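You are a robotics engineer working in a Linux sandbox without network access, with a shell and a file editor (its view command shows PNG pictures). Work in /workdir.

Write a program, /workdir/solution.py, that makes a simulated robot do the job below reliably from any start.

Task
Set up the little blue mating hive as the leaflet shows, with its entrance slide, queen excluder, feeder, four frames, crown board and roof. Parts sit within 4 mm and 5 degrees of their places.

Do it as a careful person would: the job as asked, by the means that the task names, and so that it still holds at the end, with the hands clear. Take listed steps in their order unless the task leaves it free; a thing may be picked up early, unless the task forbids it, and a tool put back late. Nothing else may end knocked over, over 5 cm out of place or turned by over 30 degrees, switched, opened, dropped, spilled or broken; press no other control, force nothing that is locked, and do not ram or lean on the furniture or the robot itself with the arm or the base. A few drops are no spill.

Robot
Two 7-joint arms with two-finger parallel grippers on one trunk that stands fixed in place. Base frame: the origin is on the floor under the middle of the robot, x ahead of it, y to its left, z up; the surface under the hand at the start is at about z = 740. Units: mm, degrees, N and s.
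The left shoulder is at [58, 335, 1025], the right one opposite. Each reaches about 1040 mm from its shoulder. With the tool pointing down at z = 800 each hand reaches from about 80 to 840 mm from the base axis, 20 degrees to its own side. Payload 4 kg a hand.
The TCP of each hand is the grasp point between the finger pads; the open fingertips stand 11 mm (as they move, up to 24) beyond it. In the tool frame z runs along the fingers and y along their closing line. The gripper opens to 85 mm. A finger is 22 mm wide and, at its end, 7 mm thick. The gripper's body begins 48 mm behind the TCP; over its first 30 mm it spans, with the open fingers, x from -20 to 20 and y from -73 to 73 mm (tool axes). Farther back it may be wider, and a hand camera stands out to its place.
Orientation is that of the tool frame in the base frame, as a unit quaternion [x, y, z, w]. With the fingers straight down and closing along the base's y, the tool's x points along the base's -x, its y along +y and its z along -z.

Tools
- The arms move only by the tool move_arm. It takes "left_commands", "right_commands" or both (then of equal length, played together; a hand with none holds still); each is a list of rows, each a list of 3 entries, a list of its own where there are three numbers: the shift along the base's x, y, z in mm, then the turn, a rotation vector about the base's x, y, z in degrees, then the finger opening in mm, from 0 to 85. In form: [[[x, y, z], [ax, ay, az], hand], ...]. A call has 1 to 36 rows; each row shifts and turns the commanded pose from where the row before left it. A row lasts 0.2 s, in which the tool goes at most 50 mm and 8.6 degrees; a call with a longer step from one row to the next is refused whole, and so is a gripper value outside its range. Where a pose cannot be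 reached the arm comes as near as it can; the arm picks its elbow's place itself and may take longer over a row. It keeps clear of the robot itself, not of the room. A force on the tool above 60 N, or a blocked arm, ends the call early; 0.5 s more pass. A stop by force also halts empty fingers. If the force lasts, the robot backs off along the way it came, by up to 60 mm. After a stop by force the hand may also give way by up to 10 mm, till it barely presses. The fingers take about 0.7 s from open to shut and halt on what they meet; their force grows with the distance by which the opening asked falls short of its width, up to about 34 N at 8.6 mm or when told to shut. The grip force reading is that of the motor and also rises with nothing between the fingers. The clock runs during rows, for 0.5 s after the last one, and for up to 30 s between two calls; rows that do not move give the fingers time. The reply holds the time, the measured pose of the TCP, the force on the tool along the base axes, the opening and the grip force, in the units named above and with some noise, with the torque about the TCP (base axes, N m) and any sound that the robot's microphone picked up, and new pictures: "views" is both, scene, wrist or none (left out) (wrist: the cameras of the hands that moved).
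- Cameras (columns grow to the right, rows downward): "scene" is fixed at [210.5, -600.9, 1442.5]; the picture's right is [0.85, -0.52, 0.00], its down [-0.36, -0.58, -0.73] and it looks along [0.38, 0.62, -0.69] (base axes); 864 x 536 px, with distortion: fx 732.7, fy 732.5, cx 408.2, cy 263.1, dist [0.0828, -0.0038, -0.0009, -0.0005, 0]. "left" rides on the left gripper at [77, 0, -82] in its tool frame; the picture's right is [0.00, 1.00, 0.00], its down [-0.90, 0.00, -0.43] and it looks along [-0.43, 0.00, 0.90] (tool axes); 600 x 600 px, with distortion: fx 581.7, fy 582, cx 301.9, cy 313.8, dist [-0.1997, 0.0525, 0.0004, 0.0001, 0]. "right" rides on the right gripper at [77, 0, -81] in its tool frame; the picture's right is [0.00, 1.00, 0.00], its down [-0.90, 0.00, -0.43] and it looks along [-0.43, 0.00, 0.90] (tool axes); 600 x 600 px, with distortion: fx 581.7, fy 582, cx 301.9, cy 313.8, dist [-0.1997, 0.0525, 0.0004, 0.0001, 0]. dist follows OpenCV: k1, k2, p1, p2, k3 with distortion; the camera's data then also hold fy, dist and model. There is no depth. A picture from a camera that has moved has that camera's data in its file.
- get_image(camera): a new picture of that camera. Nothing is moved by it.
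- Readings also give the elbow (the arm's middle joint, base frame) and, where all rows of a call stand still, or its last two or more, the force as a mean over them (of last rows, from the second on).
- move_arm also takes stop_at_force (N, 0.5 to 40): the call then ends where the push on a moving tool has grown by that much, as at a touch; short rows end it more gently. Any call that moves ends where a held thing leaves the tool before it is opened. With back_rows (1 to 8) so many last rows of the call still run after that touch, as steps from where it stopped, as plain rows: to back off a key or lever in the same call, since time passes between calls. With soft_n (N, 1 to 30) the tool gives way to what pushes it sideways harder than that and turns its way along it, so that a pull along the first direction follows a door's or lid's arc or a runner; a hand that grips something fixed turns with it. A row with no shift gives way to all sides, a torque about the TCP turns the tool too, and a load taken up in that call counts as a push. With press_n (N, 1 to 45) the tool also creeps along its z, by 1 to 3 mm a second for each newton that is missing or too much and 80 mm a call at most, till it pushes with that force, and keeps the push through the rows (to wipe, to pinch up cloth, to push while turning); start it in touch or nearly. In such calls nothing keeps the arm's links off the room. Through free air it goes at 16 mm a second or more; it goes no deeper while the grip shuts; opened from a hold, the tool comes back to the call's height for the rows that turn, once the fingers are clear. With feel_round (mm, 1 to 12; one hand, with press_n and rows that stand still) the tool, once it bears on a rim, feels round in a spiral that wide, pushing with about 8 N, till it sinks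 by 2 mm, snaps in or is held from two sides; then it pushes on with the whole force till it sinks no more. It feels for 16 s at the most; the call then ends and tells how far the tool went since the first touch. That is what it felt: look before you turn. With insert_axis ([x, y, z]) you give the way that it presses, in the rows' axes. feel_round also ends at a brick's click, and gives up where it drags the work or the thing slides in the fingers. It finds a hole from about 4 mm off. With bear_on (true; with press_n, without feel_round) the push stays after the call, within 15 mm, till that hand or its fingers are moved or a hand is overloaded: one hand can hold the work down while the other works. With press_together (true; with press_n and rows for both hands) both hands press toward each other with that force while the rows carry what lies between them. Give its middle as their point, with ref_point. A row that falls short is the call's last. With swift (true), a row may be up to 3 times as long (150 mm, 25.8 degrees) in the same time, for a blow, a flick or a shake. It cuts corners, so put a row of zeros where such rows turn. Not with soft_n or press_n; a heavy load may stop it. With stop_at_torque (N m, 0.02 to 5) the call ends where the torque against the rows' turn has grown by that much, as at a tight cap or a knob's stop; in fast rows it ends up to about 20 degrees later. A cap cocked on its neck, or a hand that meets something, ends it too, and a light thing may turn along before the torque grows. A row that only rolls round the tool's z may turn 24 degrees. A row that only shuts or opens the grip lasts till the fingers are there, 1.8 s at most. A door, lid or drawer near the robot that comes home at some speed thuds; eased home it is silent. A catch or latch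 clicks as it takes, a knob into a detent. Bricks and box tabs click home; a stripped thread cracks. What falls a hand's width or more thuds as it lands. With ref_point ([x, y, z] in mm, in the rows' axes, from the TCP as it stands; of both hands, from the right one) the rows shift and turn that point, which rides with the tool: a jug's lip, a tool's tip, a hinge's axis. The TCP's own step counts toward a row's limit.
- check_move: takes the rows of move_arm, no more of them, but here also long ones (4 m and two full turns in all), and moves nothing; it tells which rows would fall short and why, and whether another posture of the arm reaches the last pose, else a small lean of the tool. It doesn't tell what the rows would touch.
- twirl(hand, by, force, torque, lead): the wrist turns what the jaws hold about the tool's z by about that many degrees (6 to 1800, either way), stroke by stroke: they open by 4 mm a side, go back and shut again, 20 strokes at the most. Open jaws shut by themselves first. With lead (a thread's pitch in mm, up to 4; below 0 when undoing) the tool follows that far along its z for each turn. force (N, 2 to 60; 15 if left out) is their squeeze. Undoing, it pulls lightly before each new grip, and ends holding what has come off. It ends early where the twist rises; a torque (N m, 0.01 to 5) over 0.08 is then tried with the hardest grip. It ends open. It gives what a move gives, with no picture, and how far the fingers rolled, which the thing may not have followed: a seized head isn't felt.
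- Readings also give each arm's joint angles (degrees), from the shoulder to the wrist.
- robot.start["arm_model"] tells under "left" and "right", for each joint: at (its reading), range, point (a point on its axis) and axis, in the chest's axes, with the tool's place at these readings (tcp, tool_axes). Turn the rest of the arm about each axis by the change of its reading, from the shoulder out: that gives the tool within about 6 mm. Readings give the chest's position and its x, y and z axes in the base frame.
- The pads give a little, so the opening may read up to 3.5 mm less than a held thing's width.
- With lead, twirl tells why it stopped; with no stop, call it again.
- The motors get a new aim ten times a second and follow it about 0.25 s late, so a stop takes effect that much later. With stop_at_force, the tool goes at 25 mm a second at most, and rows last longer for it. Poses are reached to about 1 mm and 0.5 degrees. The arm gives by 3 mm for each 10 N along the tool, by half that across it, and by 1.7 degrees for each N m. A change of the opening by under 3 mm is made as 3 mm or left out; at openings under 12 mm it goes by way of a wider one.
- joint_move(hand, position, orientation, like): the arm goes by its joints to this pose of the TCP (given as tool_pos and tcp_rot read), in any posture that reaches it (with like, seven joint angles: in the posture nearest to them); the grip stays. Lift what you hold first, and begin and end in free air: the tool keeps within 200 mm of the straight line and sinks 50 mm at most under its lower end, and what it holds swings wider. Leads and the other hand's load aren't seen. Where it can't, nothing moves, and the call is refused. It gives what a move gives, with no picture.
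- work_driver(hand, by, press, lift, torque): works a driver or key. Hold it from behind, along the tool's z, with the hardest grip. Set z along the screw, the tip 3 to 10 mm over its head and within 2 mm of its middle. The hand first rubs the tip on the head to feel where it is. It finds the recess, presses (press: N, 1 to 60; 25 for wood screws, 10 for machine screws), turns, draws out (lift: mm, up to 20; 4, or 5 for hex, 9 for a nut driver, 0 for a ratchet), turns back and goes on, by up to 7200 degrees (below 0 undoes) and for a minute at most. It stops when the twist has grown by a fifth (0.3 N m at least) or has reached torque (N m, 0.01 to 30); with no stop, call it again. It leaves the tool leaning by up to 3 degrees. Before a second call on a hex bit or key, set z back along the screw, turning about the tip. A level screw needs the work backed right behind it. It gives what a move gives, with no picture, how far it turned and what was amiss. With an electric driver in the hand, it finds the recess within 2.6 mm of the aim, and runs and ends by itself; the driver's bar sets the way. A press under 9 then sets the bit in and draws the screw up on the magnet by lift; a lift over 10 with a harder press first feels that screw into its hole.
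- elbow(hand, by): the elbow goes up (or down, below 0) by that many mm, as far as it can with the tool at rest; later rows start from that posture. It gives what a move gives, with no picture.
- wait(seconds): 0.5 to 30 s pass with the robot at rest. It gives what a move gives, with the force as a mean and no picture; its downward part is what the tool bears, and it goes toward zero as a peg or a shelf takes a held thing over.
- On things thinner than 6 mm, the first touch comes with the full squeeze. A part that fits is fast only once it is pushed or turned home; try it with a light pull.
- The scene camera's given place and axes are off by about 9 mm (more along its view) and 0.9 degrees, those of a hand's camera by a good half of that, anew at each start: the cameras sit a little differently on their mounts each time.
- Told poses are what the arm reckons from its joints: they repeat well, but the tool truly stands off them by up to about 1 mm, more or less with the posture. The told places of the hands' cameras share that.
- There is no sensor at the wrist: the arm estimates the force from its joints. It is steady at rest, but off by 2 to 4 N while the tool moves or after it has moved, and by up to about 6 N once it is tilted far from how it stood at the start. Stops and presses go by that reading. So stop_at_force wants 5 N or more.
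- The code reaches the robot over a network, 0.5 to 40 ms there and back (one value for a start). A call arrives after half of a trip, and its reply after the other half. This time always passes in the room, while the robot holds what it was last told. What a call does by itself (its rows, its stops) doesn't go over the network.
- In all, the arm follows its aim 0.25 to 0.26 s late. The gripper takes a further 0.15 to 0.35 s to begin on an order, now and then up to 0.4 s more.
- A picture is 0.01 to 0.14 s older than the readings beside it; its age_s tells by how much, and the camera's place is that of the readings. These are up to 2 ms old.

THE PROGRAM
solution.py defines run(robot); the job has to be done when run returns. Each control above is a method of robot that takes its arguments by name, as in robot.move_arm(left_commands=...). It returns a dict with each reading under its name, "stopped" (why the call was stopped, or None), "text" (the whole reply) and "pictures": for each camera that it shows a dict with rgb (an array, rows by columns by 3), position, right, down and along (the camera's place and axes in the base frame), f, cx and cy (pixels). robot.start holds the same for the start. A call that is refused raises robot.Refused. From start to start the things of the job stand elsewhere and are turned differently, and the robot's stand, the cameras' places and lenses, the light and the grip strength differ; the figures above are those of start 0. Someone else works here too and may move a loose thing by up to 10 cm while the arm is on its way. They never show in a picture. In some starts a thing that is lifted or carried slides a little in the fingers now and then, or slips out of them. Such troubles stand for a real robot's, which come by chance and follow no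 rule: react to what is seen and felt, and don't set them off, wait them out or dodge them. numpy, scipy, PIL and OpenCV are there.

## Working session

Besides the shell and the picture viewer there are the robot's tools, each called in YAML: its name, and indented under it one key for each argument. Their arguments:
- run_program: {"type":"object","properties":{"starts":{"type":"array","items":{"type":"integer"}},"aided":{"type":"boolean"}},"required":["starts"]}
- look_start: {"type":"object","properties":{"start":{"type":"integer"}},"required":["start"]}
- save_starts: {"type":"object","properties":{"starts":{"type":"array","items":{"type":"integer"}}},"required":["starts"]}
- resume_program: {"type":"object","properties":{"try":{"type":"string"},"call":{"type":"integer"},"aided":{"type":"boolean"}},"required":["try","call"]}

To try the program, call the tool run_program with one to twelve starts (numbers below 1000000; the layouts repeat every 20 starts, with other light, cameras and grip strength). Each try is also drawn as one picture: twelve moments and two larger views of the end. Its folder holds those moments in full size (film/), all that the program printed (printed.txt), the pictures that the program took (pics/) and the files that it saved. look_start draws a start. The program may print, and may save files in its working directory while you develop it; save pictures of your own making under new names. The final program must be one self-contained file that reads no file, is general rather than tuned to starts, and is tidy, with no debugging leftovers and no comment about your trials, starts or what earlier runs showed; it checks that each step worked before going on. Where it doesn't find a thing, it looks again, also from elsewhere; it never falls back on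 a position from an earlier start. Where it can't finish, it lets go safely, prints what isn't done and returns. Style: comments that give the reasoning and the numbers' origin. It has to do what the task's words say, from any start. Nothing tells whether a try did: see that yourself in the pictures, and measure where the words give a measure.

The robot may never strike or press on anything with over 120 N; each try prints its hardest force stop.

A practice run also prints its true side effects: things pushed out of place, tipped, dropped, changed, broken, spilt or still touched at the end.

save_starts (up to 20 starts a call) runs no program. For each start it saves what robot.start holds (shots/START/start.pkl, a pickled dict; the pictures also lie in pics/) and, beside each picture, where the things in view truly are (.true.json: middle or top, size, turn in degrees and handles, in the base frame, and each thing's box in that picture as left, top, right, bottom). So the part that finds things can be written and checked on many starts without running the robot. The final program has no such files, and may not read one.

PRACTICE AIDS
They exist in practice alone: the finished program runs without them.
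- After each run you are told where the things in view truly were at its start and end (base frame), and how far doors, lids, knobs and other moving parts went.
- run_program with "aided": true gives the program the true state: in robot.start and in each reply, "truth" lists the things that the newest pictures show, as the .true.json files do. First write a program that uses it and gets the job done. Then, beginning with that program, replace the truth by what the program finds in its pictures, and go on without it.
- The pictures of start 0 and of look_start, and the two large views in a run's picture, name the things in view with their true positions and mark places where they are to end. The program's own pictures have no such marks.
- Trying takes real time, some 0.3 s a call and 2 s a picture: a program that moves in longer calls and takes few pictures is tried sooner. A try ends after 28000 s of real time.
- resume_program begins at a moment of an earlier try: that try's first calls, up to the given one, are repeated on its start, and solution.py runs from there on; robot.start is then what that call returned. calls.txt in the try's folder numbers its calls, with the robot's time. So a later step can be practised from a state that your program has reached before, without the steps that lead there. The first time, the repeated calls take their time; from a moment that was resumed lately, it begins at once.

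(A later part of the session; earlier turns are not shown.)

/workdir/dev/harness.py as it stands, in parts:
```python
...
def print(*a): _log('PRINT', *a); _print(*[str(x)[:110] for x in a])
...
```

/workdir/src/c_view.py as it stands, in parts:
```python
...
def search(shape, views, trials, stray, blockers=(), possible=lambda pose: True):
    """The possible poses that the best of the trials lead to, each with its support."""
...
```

run_program:
  starts: [1,2,4,5,8,9,10,11,15,17,18,19]
  aided: true

```text
start 1: the program ran to its end; ended at 546 s after 143 calls; force stops 0; side effects: hive slide on the floor; picture: runs/037_start1/film.png
truly, at the start (base frame, mm): mating hive middle [581.0, 148.0, 801.0], turned 98.0 degrees; entrance slide middle [431.0, -289.0, 747.0], turned -79.0 degrees; queen excluder middle [623.0, -286.0, 796.0], turned -88.0 degrees; fondant feeder middle [491.0, -98.0, 796.0], turned -151.0 degrees; foundation frame middle [618.0, -75.0, 792.0], turned -88.0 degrees; foundation frame middle [619.0, -125.0, 792.0], turned -88.0 degrees; foundation frame middle [620.0, -175.0, 792.0], turned -88.0 degrees; foundation frame middle [622.0, -225.0, 792.0], turned -88.0 degrees; crown board middle [456.0, 448.0, 759.0], turned -95.0 degrees; hive roof middle [613.0, 434.0, 781.0], turned -95.0 degrees; mating hive fittings board middle [556.0, -182.0, 758.0], turned -88.0 degrees; mating hive parts board middle [541.0, 441.0, 744.0], turned -95.0 degrees
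truly, at the end (base frame, mm): mating hive middle [531.0, 100.0, 801.0], turned -90.0 degrees; queen excluder middle [623.0, -286.0, 796.0], turned -88.0 degrees; fondant feeder middle [491.0, -98.0, 796.0], turned -151.0 degrees; foundation frame middle [618.0, -75.0, 792.0], turned -88.0 degrees; foundation frame middle [619.0, -125.0, 792.0], turned -88.0 degrees; foundation frame middle [620.0, -175.0, 792.0], turned -88.0 degrees; foundation frame middle [622.0, -225.0, 792.0], turned -88.0 degrees; crown board middle [456.0, 448.0, 759.0], turned -95.0 degrees; hive roof middle [613.0, 434.0, 781.0], turned -95.0 degrees; mating hive leaflet middle [876.0, 215.0, 873.0], turned -92.0 degrees; mating hive parts board middle [541.0, 441.0, 744.0], turned -95.0 degrees; mating hive fittings board middle [556.0, -182.0, 758.0], turned -88.0 degrees
Trying again: the entrance slide has slipped out
DEV dev stop in find

start 2: the program ran to its end; ended at 908 s after 474 calls; force stops 0; side effects: none; picture: runs/037_start2/film.png
truly, at the start (base frame, mm): mating hive middle [596.0, -29.0, 801.0], turned -95.0 degrees; entrance slide middle [402.0, -334.0, 761.0], turned -56.0 degrees; queen excluder middle [551.0, -422.0, 796.0], turned -91.0 degrees; fondant feeder middle [418.0, -254.0, 796.0], turned -91.0 degrees; foundation frame middle [554.0, -211.0, 792.0], turned -91.0 degrees; foundation frame middle [553.0, -261.0, 792.0], turned -91.0 degrees; foundation frame middle [553.0, -311.0, 792.0], turned -91.0 degrees; foundation frame middle [552.0, -361.0, 792.0], turned -91.0 degrees; crown board middle [396.0, 243.0, 759.0], turned -88.0 degrees; hive roof middle [553.0, 247.0, 781.0], turned -88.0 degrees; mating hive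 parts board middle [481.0, 245.0, 744.0], turned -88.0 degrees; mating hive fittings board middle [488.0, -315.0, 758.0], turned -91.0 degrees
truly, at the end (base frame, mm): mating hive middle [515.0, -22.0, 801.0], turned -90.0 degrees; hive roof middle [526.0, -24.0, 871.0], turned -90.0 degrees; mating hive fittings board middle [488.0, -315.0, 758.0], turned -91.0 degrees; mating hive parts board middle [481.0, 245.0, 744.0], turned -88.0 degrees
Trying again: lifting the entrance slide failed: the held thing left the tool (forced)
Trying again: the queen excluder has slipped out
Trying again: the frame has slipped out
Trying again: the frame has slipped out
The hive is set up.

start 4: the program ran to its end; ended at 1291 s after 602 calls; force stops 0; side effects: none; picture: runs/037_start4/film.png
truly, at the start (base frame, mm): mating hive middle [617.0, -17.0, 801.0], turned 172.0 degrees; entrance slide middle [494.0, -433.0, 752.0], turned -92.0 degrees; queen excluder middle [611.0, -403.0, 796.0], turned -88.0 degrees; fondant feeder middle [492.0, -227.0, 796.0], turned 177.0 degrees; foundation frame middle [603.0, -192.0, 792.0], turned -88.0 degrees; foundation frame middle [605.0, -242.0, 792.0], turned -88.0 degrees; foundation frame middle [607.0, -291.0, 792.0], turned -88.0 degrees; foundation frame middle [609.0, -341.0, 792.0], turned -88.0 degrees; crown board middle [460.0, 275.0, 759.0], turned -90.0 degrees; hive roof middle [617.0, 275.0, 781.0], turned -90.0 degrees; mating hive fittings board middle [542.0, -299.0, 758.0], turned -88.0 degrees; mating hive parts board middle [545.0, 275.0, 744.0], turned -90.0 degrees
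truly, at the end (base frame, mm): mating hive middle [571.0, -1.0, 801.0], turned -90.0 degrees; entrance slide middle [514.0, 44.0, 787.0], turned -90.0 degrees; hive roof middle [581.0, -2.0, 871.0], turned -90.0 degrees; mating hive fittings board middle [542.0, -299.0, 758.0], turned -88.0 degrees; mating hive parts board middle [545.0, 275.0, 744.0], turned -90.0 degrees
Trying again: the queen excluder has slipped out
The feeder stopped 3 mm short; lining it up again.
Trying again: the frame has slipped out
Trying again: the frame has slipped out
Trying again: the frame has slipped out
Trying again: the frame is not where it was
Trying again: the frame has slipped out
The hive is set up.

start 5: the program ran to its end; ended at 914 s after 480 calls; force stops 0; side effects: none; picture: runs/037_start5/film.png
truly, at the start (base frame, mm): mating hive middle [456.0, 0.0, 801.0], turned -34.0 degrees; entrance slide middle [420.0, -326.0, 752.0], turned -46.0 degrees; queen excluder middle [510.0, -421.0, 796.0], turned -90.0 degrees; fondant feeder middle [400.0, -186.0, 796.0], turned -34.0 degrees; foundation frame middle [510.0, -210.0, 792.0], turned -90.0 degrees; foundation frame middle [510.0, -260.0, 792.0], turned -90.0 degrees; foundation frame middle [510.0, -310.0, 792.0], turned -90.0 degrees; foundation frame middle [510.0, -360.0, 792.0], turned -90.0 degrees; crown board middle [359.0, 285.0, 759.0], turned -92.0 degrees; hive roof middle [516.0, 280.0, 781.0], turned -92.0 degrees; mating hive fittings board middle [445.0, -315.0, 758.0], turned -90.0 degrees; mating hive leaflet middle [784.0, -14.0, 873.0], turned -99.0 degrees; mating hive parts board middle [444.0, 282.0, 744.0], turned -92.0 degrees
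truly, at the end (base frame, mm): mating hive middle [503.0, -4.0, 801.0], turned -90.0 degrees; entrance slide middle [446.0, 40.0, 787.0], turned -90.0 degrees; hive roof middle [514.0, -6.0, 871.0], turned -90.0 degrees; mating hive fittings board middle [445.0, -316.0, 758.0], turned -90.0 degrees; mating hive parts board middle [444.0, 282.0, 744.0], turned -92.0 degrees
Trying again: the entrance slide has slipped out
Trying again: the frame has slipped out
Trying again: the frame has slipped out
The hive is set up.

start 8: the program ran to its end; ended at 707 s after 418 calls; force stops 0; side effects: none; picture: runs/037_start8/film.png
truly, at the start (base frame, mm): mating hive middle [666.0, 86.0, 801.0], turned -17.0 degrees; entrance slide middle [487.0, -305.0, 752.0], turned 94.0 degrees; queen excluder middle [637.0, -303.0, 796.0], turned -95.0 degrees; fondant feeder middle [537.0, -133.0, 796.0], turned 53.0 degrees; foundation frame middle [654.0, -93.0, 792.0], turned -95.0 degrees; foundation frame middle [650.0, -142.0, 792.0], turned -95.0 degrees; foundation frame middle [646.0, -192.0, 792.0], turned -95.0 degrees; foundation frame middle [642.0, -242.0, 792.0], turned -95.0 degrees; crown board middle [498.0, 373.0, 759.0], turned -87.0 degrees; hive roof middle [655.0, 381.0, 781.0], turned -87.0 degrees; mating hive fittings board middle [581.0, -192.0, 758.0], turned -95.0 degrees; mating hive parts board middle [583.0, 377.0, 744.0], turned -87.0 degrees
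truly, at the end (base frame, mm): mating hive middle [571.0, 81.0, 801.0], turned -90.0 degrees; hive roof middle [582.0, 81.0, 871.0], turned -90.0 degrees; mating hive parts board middle [583.0, 377.0, 744.0], turned -87.0 degrees
Trying again: the feeder has slipped out
The hive is set up.

start 9: the program ran to its end; ended at 796 s after 444 calls; force stops 0; side effects: none; picture: runs/037_start9/film.png
truly, at the start (base frame, mm): mating hive middle [552.0, -106.0, 801.0], turned -159.0 degrees; entrance slide middle [513.0, -395.0, 752.0], turned 67.0 degrees; queen excluder middle [614.0, -477.0, 796.0], turned -89.0 degrees; fondant feeder middle [498.0, -312.0, 796.0], turned 47.0 degrees; foundation frame middle [611.0, -266.0, 792.0], turned -89.0 degrees; foundation frame middle [611.0, -316.0, 792.0], turned -89.0 degrees; foundation frame middle [612.0, -366.0, 792.0], turned -89.0 degrees; foundation frame middle [613.0, -416.0, 792.0], turned -89.0 degrees; crown board middle [453.0, 241.0, 759.0], turned -96.0 degrees; hive roof middle [609.0, 226.0, 781.0], turned -96.0 degrees; mating hive fittings board middle [547.0, -372.0, 758.0], turned -89.0 degrees; mating hive parts board middle [537.0, 233.0, 744.0], turned -96.0 degrees; mating hive leaflet middle [867.0, -80.0, 873.0], turned -107.0 degrees
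truly, at the end (base frame, mm): mating hive middle [578.0, -46.0, 801.0], turned -90.0 degrees; entrance slide middle [520.0, -2.0, 787.0], turned -90.0 degrees; hive roof middle [589.0, -48.0, 871.0], turned -90.0 degrees; mating hive fittings board middle [548.0, -371.0, 758.0], turned -89.0 degrees; mating hive parts board middle [537.0, 233.0, 744.0], turned -96.0 degrees
Trying again: the entrance slide has slipped out
Trying again: the crown board has slipped out
The hive is set up.

start 10: the program ran to its end; ended at 1010 s after 407 calls; force stops 0; side effects: none; picture: runs/037_start10/film.png
truly, at the start (base frame, mm): mating hive middle [592.0, -39.0, 801.0], turned -96.0 degrees; entrance slide middle [624.0, -463.0, 749.0], turned -166.0 degrees; queen excluder middle [723.0, -421.0, 796.0], turned -88.0 degrees; fondant feeder middle [565.0, -256.0, 796.0], turned -51.0 degrees; foundation frame middle [715.0, -210.0, 792.0], turned -88.0 degrees; foundation frame middle [717.0, -260.0, 792.0], turned -88.0 degrees; foundation frame middle [719.0, -310.0, 792.0], turned -88.0 degrees; foundation frame middle [721.0, -360.0, 792.0], turned -88.0 degrees; crown board middle [562.0, 248.0, 759.0], turned -84.0 degrees; hive roof middle [718.0, 264.0, 781.0], turned -84.0 degrees; mating hive fittings board middle [654.0, -318.0, 758.0], turned -88.0 degrees; mating hive parts board middle [647.0, 257.0, 744.0], turned -84.0 degrees
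truly, at the end (base frame, mm): mating hive middle [661.0, -22.0, 801.0], turned -90.0 degrees; entrance slide middle [604.0, 23.0, 787.0], turned -90.0 degrees; queen excluder middle [671.0, -63.0, 800.0], turned -90.0 degrees; fondant feeder middle [672.0, -94.0, 800.0], turned -91.0 degrees; foundation frame middle [671.0, -13.0, 786.0], turned 169.0 degrees; foundation frame middle [717.0, -260.0, 792.0], turned -88.0 degrees; foundation frame middle [719.0, -310.0, 792.0], turned -88.0 degrees; foundation frame middle [721.0, -360.0, 792.0], turned -88.0 degrees; crown board middle [562.0, 248.0, 759.0], turned -84.0 degrees; hive roof middle [718.0, 264.0, 781.0], turned -84.0 degrees; mating hive fittings board middle [654.0, -318.0, 758.0], turned -88.0 degrees; mating hive leaflet middle [978.0, -126.0, 873.0], turned -97.0 degrees; mating hive parts board middle [647.0, 257.0, 744.0], turned -84.0 degrees
Trying again: the queen excluder has slipped out
Trying again: the frame has slipped out
Trying again: no grip was found for the frame
Trying again: no grip was found for the frame
Trying again: no grip was found for the frame
Trying again: no grip was found for the frame
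Trying again: no grip was found for the frame
Trying again: no grip was found for the frame
Trying again: no grip was found for the frame
Trying again: no grip was found for the frame
Trying again: no grip was found for the frame
Trying again: no grip was found for the frame
Trying again: no grip was found for the frame
DEV dev stop

start 11: the program ran to its end; ended at 550 s after 176 calls; force stops 0; side effects: hive slide on the floor; picture: runs/037_start11/film.png
truly, at the start (base frame, mm): mating hive middle [458.0, 22.0, 801.0], turned -136.0 degrees; entrance slide middle [482.0, -255.0, 752.0], turned -38.0 degrees; queen excluder middle [560.0, -371.0, 796.0], turned -90.0 degrees; fondant feeder middle [422.0, -191.0, 796.0], turned 93.0 degrees; foundation frame middle [560.0, -160.0, 792.0], turned -90.0 degrees; foundation frame middle [560.0, -210.0, 792.0], turned -90.0 degrees; foundation frame middle [560.0, -260.0, 792.0], turned -90.0 degrees; foundation frame middle [560.0, -310.0, 792.0], turned -90.0 degrees; crown board middle [404.0, 320.0, 759.0], turned -87.0 degrees; hive roof middle [560.0, 329.0, 781.0], turned -87.0 degrees; mating hive fittings board middle [495.0, -265.0, 758.0], turned -90.0 degrees; mating hive parts board middle [488.0, 325.0, 744.0], turned -87.0 degrees; mating hive leaflet middle [827.0, -67.0, 873.0], turned -73.0 degrees
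truly, at the end (base frame, mm): mating hive middle [523.0, 19.0, 801.0], turned -90.0 degrees; entrance slide middle [188.0, 266.0, 11.0], turned -67.0 degrees; queen excluder middle [560.0, -371.0, 796.0], turned -90.0 degrees; fondant feeder middle [422.0, -191.0, 796.0], turned 93.0 degrees; foundation frame middle [560.0, -160.0, 792.0], turned -90.0 degrees; foundation frame middle [560.0, -210.0, 792.0], turned -90.0 degrees; foundation frame middle [560.0, -260.0, 792.0], turned -89.0 degrees; foundation frame middle [560.0, -310.0, 792.0], turned -90.0 degrees; crown board middle [404.0, 320.0, 759.0], turned -87.0 degrees; hive roof middle [560.0, 329.0, 781.0], turned -87.0 degrees; mating hive fittings board middle [495.0, -265.0, 758.0], turned -90.0 degrees; mating hive parts board middle [488.0, 325.0, 744.0], turned -87.0 degrees
Trying again: the entrance slide has slipped out
DEV dev stop in find

start 15: the program ran to its end; ended at 1102 s after 558 calls; force stops 0; side effects: none; picture: runs/037_start15/film.png
truly, at the start (base frame, mm): mating hive middle [531.0, 90.0, 801.0], turned -103.0 degrees; entrance slide middle [354.0, -214.0, 752.0], turned -123.0 degrees; queen excluder middle [515.0, -328.0, 796.0], turned -89.0 degrees; fondant feeder middle [349.0, -109.0, 796.0], turned -157.0 degrees; foundation frame middle [511.0, -117.0, 792.0], turned -89.0 degrees; foundation frame middle [512.0, -167.0, 792.0], turned -89.0 degrees; foundation frame middle [513.0, -217.0, 792.0], turned -89.0 degrees; foundation frame middle [514.0, -267.0, 792.0], turned -89.0 degrees; crown board middle [367.0, 392.0, 759.0], turned -90.0 degrees; hive roof middle [524.0, 391.0, 781.0], turned -90.0 degrees; mating hive fittings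 board middle [448.0, -223.0, 758.0], turned -89.0 degrees
truly, at the end (base frame, mm): mating hive middle [479.0, 55.0, 801.0], turned -90.0 degrees; entrance slide middle [421.0, 100.0, 787.0], turned -90.0 degrees; hive roof middle [491.0, 54.0, 871.0], turned -90.0 degrees; mating hive parts board middle [452.0, 391.0, 744.0], turned -90.0 degrees; mating hive fittings board middle [448.0, -223.0, 758.0], turned -89.0 degrees
Trying again: the queen excluder has slipped out
Trying again: the frame has slipped out
Trying again: the frame has slipped out
The hive is set up.

start 17: the program ran to its end; ended at 843 s after 459 calls; force stops 0; side effects: none; picture: runs/037_start17/film.png
truly, at the start (base frame, mm): mating hive middle [439.0, 86.0, 801.0], turned -95.0 degrees; entrance slide middle [350.0, -275.0, 769.0], turned -45.0 degrees; queen excluder middle [480.0, -324.0, 796.0], turned -89.0 degrees; fondant feeder middle [352.0, -101.0, 796.0], turned -63.0 degrees; foundation frame middle [477.0, -113.0, 792.0], turned -89.0 degrees; foundation frame middle [478.0, -163.0, 792.0], turned -89.0 degrees; foundation frame middle [478.0, -213.0, 792.0], turned -89.0 degrees; foundation frame middle [479.0, -263.0, 792.0], turned -89.0 degrees; crown board middle [364.0, 387.0, 759.0], turned -89.0 degrees; hive roof middle [521.0, 391.0, 781.0], turned -89.0 degrees; mating hive fittings board middle [413.0, -219.0, 758.0], turned -89.0 degrees; mating hive parts board middle [449.0, 389.0, 744.0], turned -89.0 degrees
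truly, at the end (base frame, mm): mating hive middle [440.0, 88.0, 801.0], turned -95.0 degrees; entrance slide middle [386.0, 138.0, 787.0], turned -95.0 degrees; hive roof middle [450.0, 85.0, 871.0], turned -95.0 degrees; mating hive parts board middle [449.0, 389.0, 744.0], turned -89.0 degrees; mating hive fittings board middle [413.0, -219.0, 758.0], turned -89.0 degrees
Trying again: the right arm was stopped: the held thing left the tool (forced)
Trying again: the right arm was stopped: it fell short
Trying again: the right arm was stopped: it fell short
Trying again: the frame has slipped out
Trying again: the crown board has slipped out
The hive is set up.

start 18: the program ran to its end; ended at 1430 s after 679 calls; force stops 0; side effects: none; picture: runs/037_start18/film.png
truly, at the start (base frame, mm): mating hive middle [461.0, -39.0, 801.0], turned -15.0 degrees; entrance slide middle [451.0, -443.0, 749.0], turned 149.0 degrees; queen excluder middle [551.0, -413.0, 796.0], turned -95.0 degrees; fondant feeder middle [473.0, -208.0, 796.0], turned 170.0 degrees; foundation frame middle [569.0, -203.0, 792.0], turned -95.0 degrees; foundation frame middle [564.0, -252.0, 792.0], turned -95.0 degrees; foundation frame middle [560.0, -302.0, 792.0], turned -95.0 degrees; foundation frame middle [556.0, -352.0, 792.0], turned -95.0 degrees; crown board middle [418.0, 281.0, 759.0], turned -95.0 degrees; hive roof middle [575.0, 268.0, 781.0], turned -95.0 degrees; mating hive fittings board middle [495.0, -302.0, 758.0], turned -95.0 degrees; mating hive leaflet middle [820.0, 76.0, 873.0], turned -98.0 degrees; mating hive parts board middle [503.0, 274.0, 744.0], turned -95.0 degrees
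truly, at the end (base frame, mm): mating hive middle [612.0, 1.0, 801.0], turned -90.0 degrees; entrance slide middle [555.0, 47.0, 787.0], turned -90.0 degrees; hive roof middle [623.0, 0.0, 871.0], turned -89.0 degrees; mating hive fittings board middle [495.0, -303.0, 758.0], turned -95.0 degrees; mating hive parts board middle [503.0, 274.0, 744.0], turned -95.0 degrees
Trying again: the entrance slide has slipped out
Trying again: the queen excluder has slipped out
Trying again: the feeder has slipped out
The frame stopped 3 mm short; lining it up again.
The frame stopped 3 mm short; lining it up again.
The hive is set up.

start 19: the program ran to its end; ended at 2551 s after 1089 calls; force stops 0; side effects: none; picture: runs/037_start19/film.png
truly, at the start (base frame, mm): mating hive middle [603.0, 105.0, 801.0], turned 151.0 degrees; entrance slide middle [513.0, -219.0, 752.0], turned 23.0 degrees; queen excluder middle [675.0, -323.0, 796.0], turned -89.0 degrees; fondant feeder middle [521.0, -95.0, 796.0], turned 40.0 degrees; foundation frame middle [670.0, -112.0, 792.0], turned -89.0 degrees; foundation frame middle [671.0, -162.0, 792.0], turned -89.0 degrees; foundation frame middle [672.0, -212.0, 792.0], turned -89.0 degrees; foundation frame middle [673.0, -262.0, 792.0], turned -89.0 degrees; crown board middle [515.0, 382.0, 759.0], turned -90.0 degrees; hive roof middle [659.0, 396.0, 781.0], turned -89.0 degrees; mating hive parts board middle [587.0, 396.0, 744.0], turned -89.0 degrees; mating hive fittings board middle [607.0, -219.0, 758.0], turned -89.0 degrees
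truly, at the end (base frame, mm): mating hive middle [573.0, 108.0, 801.0], turned -90.0 degrees; entrance slide middle [516.0, 153.0, 787.0], turned -90.0 degrees; hive roof middle [583.0, 107.0, 871.0], turned -90.0 degrees; mating hive parts board middle [587.0, 396.0, 744.0], turned -89.0 degrees; mating hive fittings board middle [608.0, -219.0, 758.0], turned -89.0 degrees
Trying again: the queen excluder has slipped out
Trying again: the grip on the queen excluder failed: the fingers did not get over its edges
Trying again: the grip on the queen excluder failed: the fingers did not get over its edges
Trying again: the grip on the queen excluder failed: the fingers did not get over its edges
Trying again: the grip on the queen excluder failed: the fingers did not get over its edges
Trying again: the grip on the queen excluder failed: the fingers did not get over its edges
Trying again: the feeder has slipped out
Trying again: the grip on the frame failed: stopped in row 3 (right hand): the force on the tool changed by as
The hive is set up.
```

```bash
cd /workdir/runs; cat > ../dev/sl.py <<'EOF'
import glob,re,sys,numpy as np
name=sys.argv[1]
for f in sorted(glob.glob('/workdir/runs/0[123]*_start*/log.txt')):
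    run=f.split('/')[-2]
    if int(run[:3])<22: continue
    L=open(f).read().split('\n'); held=None; edge=None
    M={l.split()[0]:l for l in open(f.replace('log.txt','moves.txt')) if l[0]!=' '}
    for i,l in enumerate(L):
        m=re.search(r'OK  fittings board \((\S+)',l)
        if m: edge=float(m[1])-185
        m=re.search(r'OK  hive \((\S+) (\S+)',l)
        if m: hive=np.array(m.groups(),float)
        m=re.search(r'(\d+)s\] shut_on (.*) opening (\S+)',l)
        if m: held,w,t0=m[2],m[3],int(m[1])
        if held==name and ('FORCED DROP' in l or ('STOP' in l and 'left the tool' in l) or 'has slipped' in l):
            n=l[1:].split()[0]; mv=M.get(n,''); p=re.search(r'\[([^\]]*)\]',mv); p=np.array(p[1].split(),float) if p else np.zeros(3)
            end=next((re.search(r'\(([^)]*)\)',k)[1] for k in L[i:] if 'OK  '+name in k and 'confirm' in k),'LOST')
            d='' if end=='LOST' else (np.array(end.split()[:2],float)-p[:2]).round()
            print(run,'F' if 'FORCED' in l else 'N','w',w,'dt',int(re.search(r'(\d+)s\]',l)[1])-t0,'h',round(p[2]-740),'edge',edge and round(p[0]-edge),'rel hive',(p[:2]-hive).round(),'->',d,end[-22:]); held=None
EOF
python3 ../dev/sl.py "entrance slide"
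```

```text
022_start23 N w 15.8 dt 21 h 206 edge 87 rel hive [-84. -39.] ->  LOST
026_start14 N w 16.0 dt 11 h 192 edge 87 rel hive [-136.   60.] ->  LOST
026_start2 F w 2.4 dt 4 h 167 edge 113 rel hive [-111. -302.] -> [ 91. -16.] 0.8 749.8 y-70.3 l69.5
026_start4 F w 39.9 dt 6 h 168 edge 104 rel hive [-122. -183.] -> [-100.   69.] 14.2 741.0 y97.0 l70.1
026_start5 F w 15.9 dt 18 h 223 edge 141 rel hive [-113.  -91.] -> [ 71. -18.] 115.2 741.0 y0.7 l63.2
026_start7 F w 70.0 dt 7 h 164 edge 84 rel hive [-141.  -66.] -> [ 26. 125.] .9 741.2 y-164.7 l90.4
026_start8 F w 16.0 dt 14 h 203 edge 109 rel hive [ -75. -148.] ->  LOST
026_start9 F w 39.6 dt 5 h 159 edge 162 rel hive [ -64. -500.] -> [-138.   11.] 6.8 745.0 y-82.2 l89.3
030_start72 N w 40.0 dt 13 h 121 edge 97 rel hive [-157.  -62.] -> [-62. -42.] 6.7 757.5 y136.0 l90.1
030_start72 N w 15.9 dt 18 h 132 edge 116 rel hive [-138.   68.] -> [16. 26.] 1.3 743.0 y-45.9 l84.6
030_start74 N w 16.0 dt 19 h 139 edge 121 rel hive [-104.   39.] -> [-101. -181.] 3.0 741.7 y104.6 l69.5
030_start80 N w 40.0 dt 4 h 134 edge 152 rel hive [ -63. -328.] -> [-55.  59.] 03.5 749.3 y78.5 l69.8
031_start89 N w 16.1 dt 13 h 154 edge 95 rel hive [-131.   49.] -> [-29. -83.] 84.2 740.1 y75.9 l90.3
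032_start0 F w 16.1 dt 19 h 194 edge 110 rel hive [-105.    9.] -> [ -9. -20.] 6.4 740.5 y165.0 l89.4
032_start15 F w 16.0 dt 13 h 207 edge 123 rel hive [-102. -161.] -> [  60. -107.] .3 748.5 y-143.0 l70.1
032_start18 F w 16.1 dt 13 h 208 edge 122 rel hive [-103. -244.] ->  LOST
032_start2 F w 2.4 dt 3 h 155 edge 111 rel hive [-115. -307.] -> [42. 26.] 5.3 749.1 y-70.9 l90.6
032_start3 F w 39.9 dt 1 h 64 edge 141 rel hive [ -84. -274.] -> [-28.  45.] 12.4 749.3 y24.9 l69.8
032_start7 F w 70.0 dt 8 h 100 edge 92 rel hive [-134.  -85.] -> [-33. 174.] 2.9 741.3 y-31.7 l70.9
032_start8 F w 16.0 dt 13 h 207 edge 107 rel hive [ -78. -162.] -> [-61.  40.] 1.6 749.3 y143.8 l77.6
033_start51 N w 40.1 dt 13 h 157 edge 133 rel hive [ -91. -267.] -> [ 34. -19.] 6.7 748.4 y-16.9 l90.2
037_start1 F w 16.0 dt 16 h 210 edge 87 rel hive [-84. -34.] ->  LOST
037_start11 F w 15.9 dt 19 h 205 edge 125 rel hive [-100.  -82.] ->  LOST
037_start18 F w 16.1 dt 23 h 164 edge 112 rel hive [-114.   16.] -> [ 49. -17.] 2.2 741.0 y151.3 l89.7
037_start2 F w 2.4 dt 1 h 70 edge 113 rel hive [-112. -308.] -> [ 1. 36.] 4.9 765.8 y-43.5 l90.2
037_start5 F w 40.0 dt 6 h 132 edge 149 rel hive [-105. -332.] -> [ 63. -22.] 0.7 748.8 y-74.2 l70.0
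037_start9 F w 39.6 dt 5 h 100 edge 163 rel hive [ -63. -463.] -> [-55. -18.] 27.1 741.8 y41.1 l69.8
```

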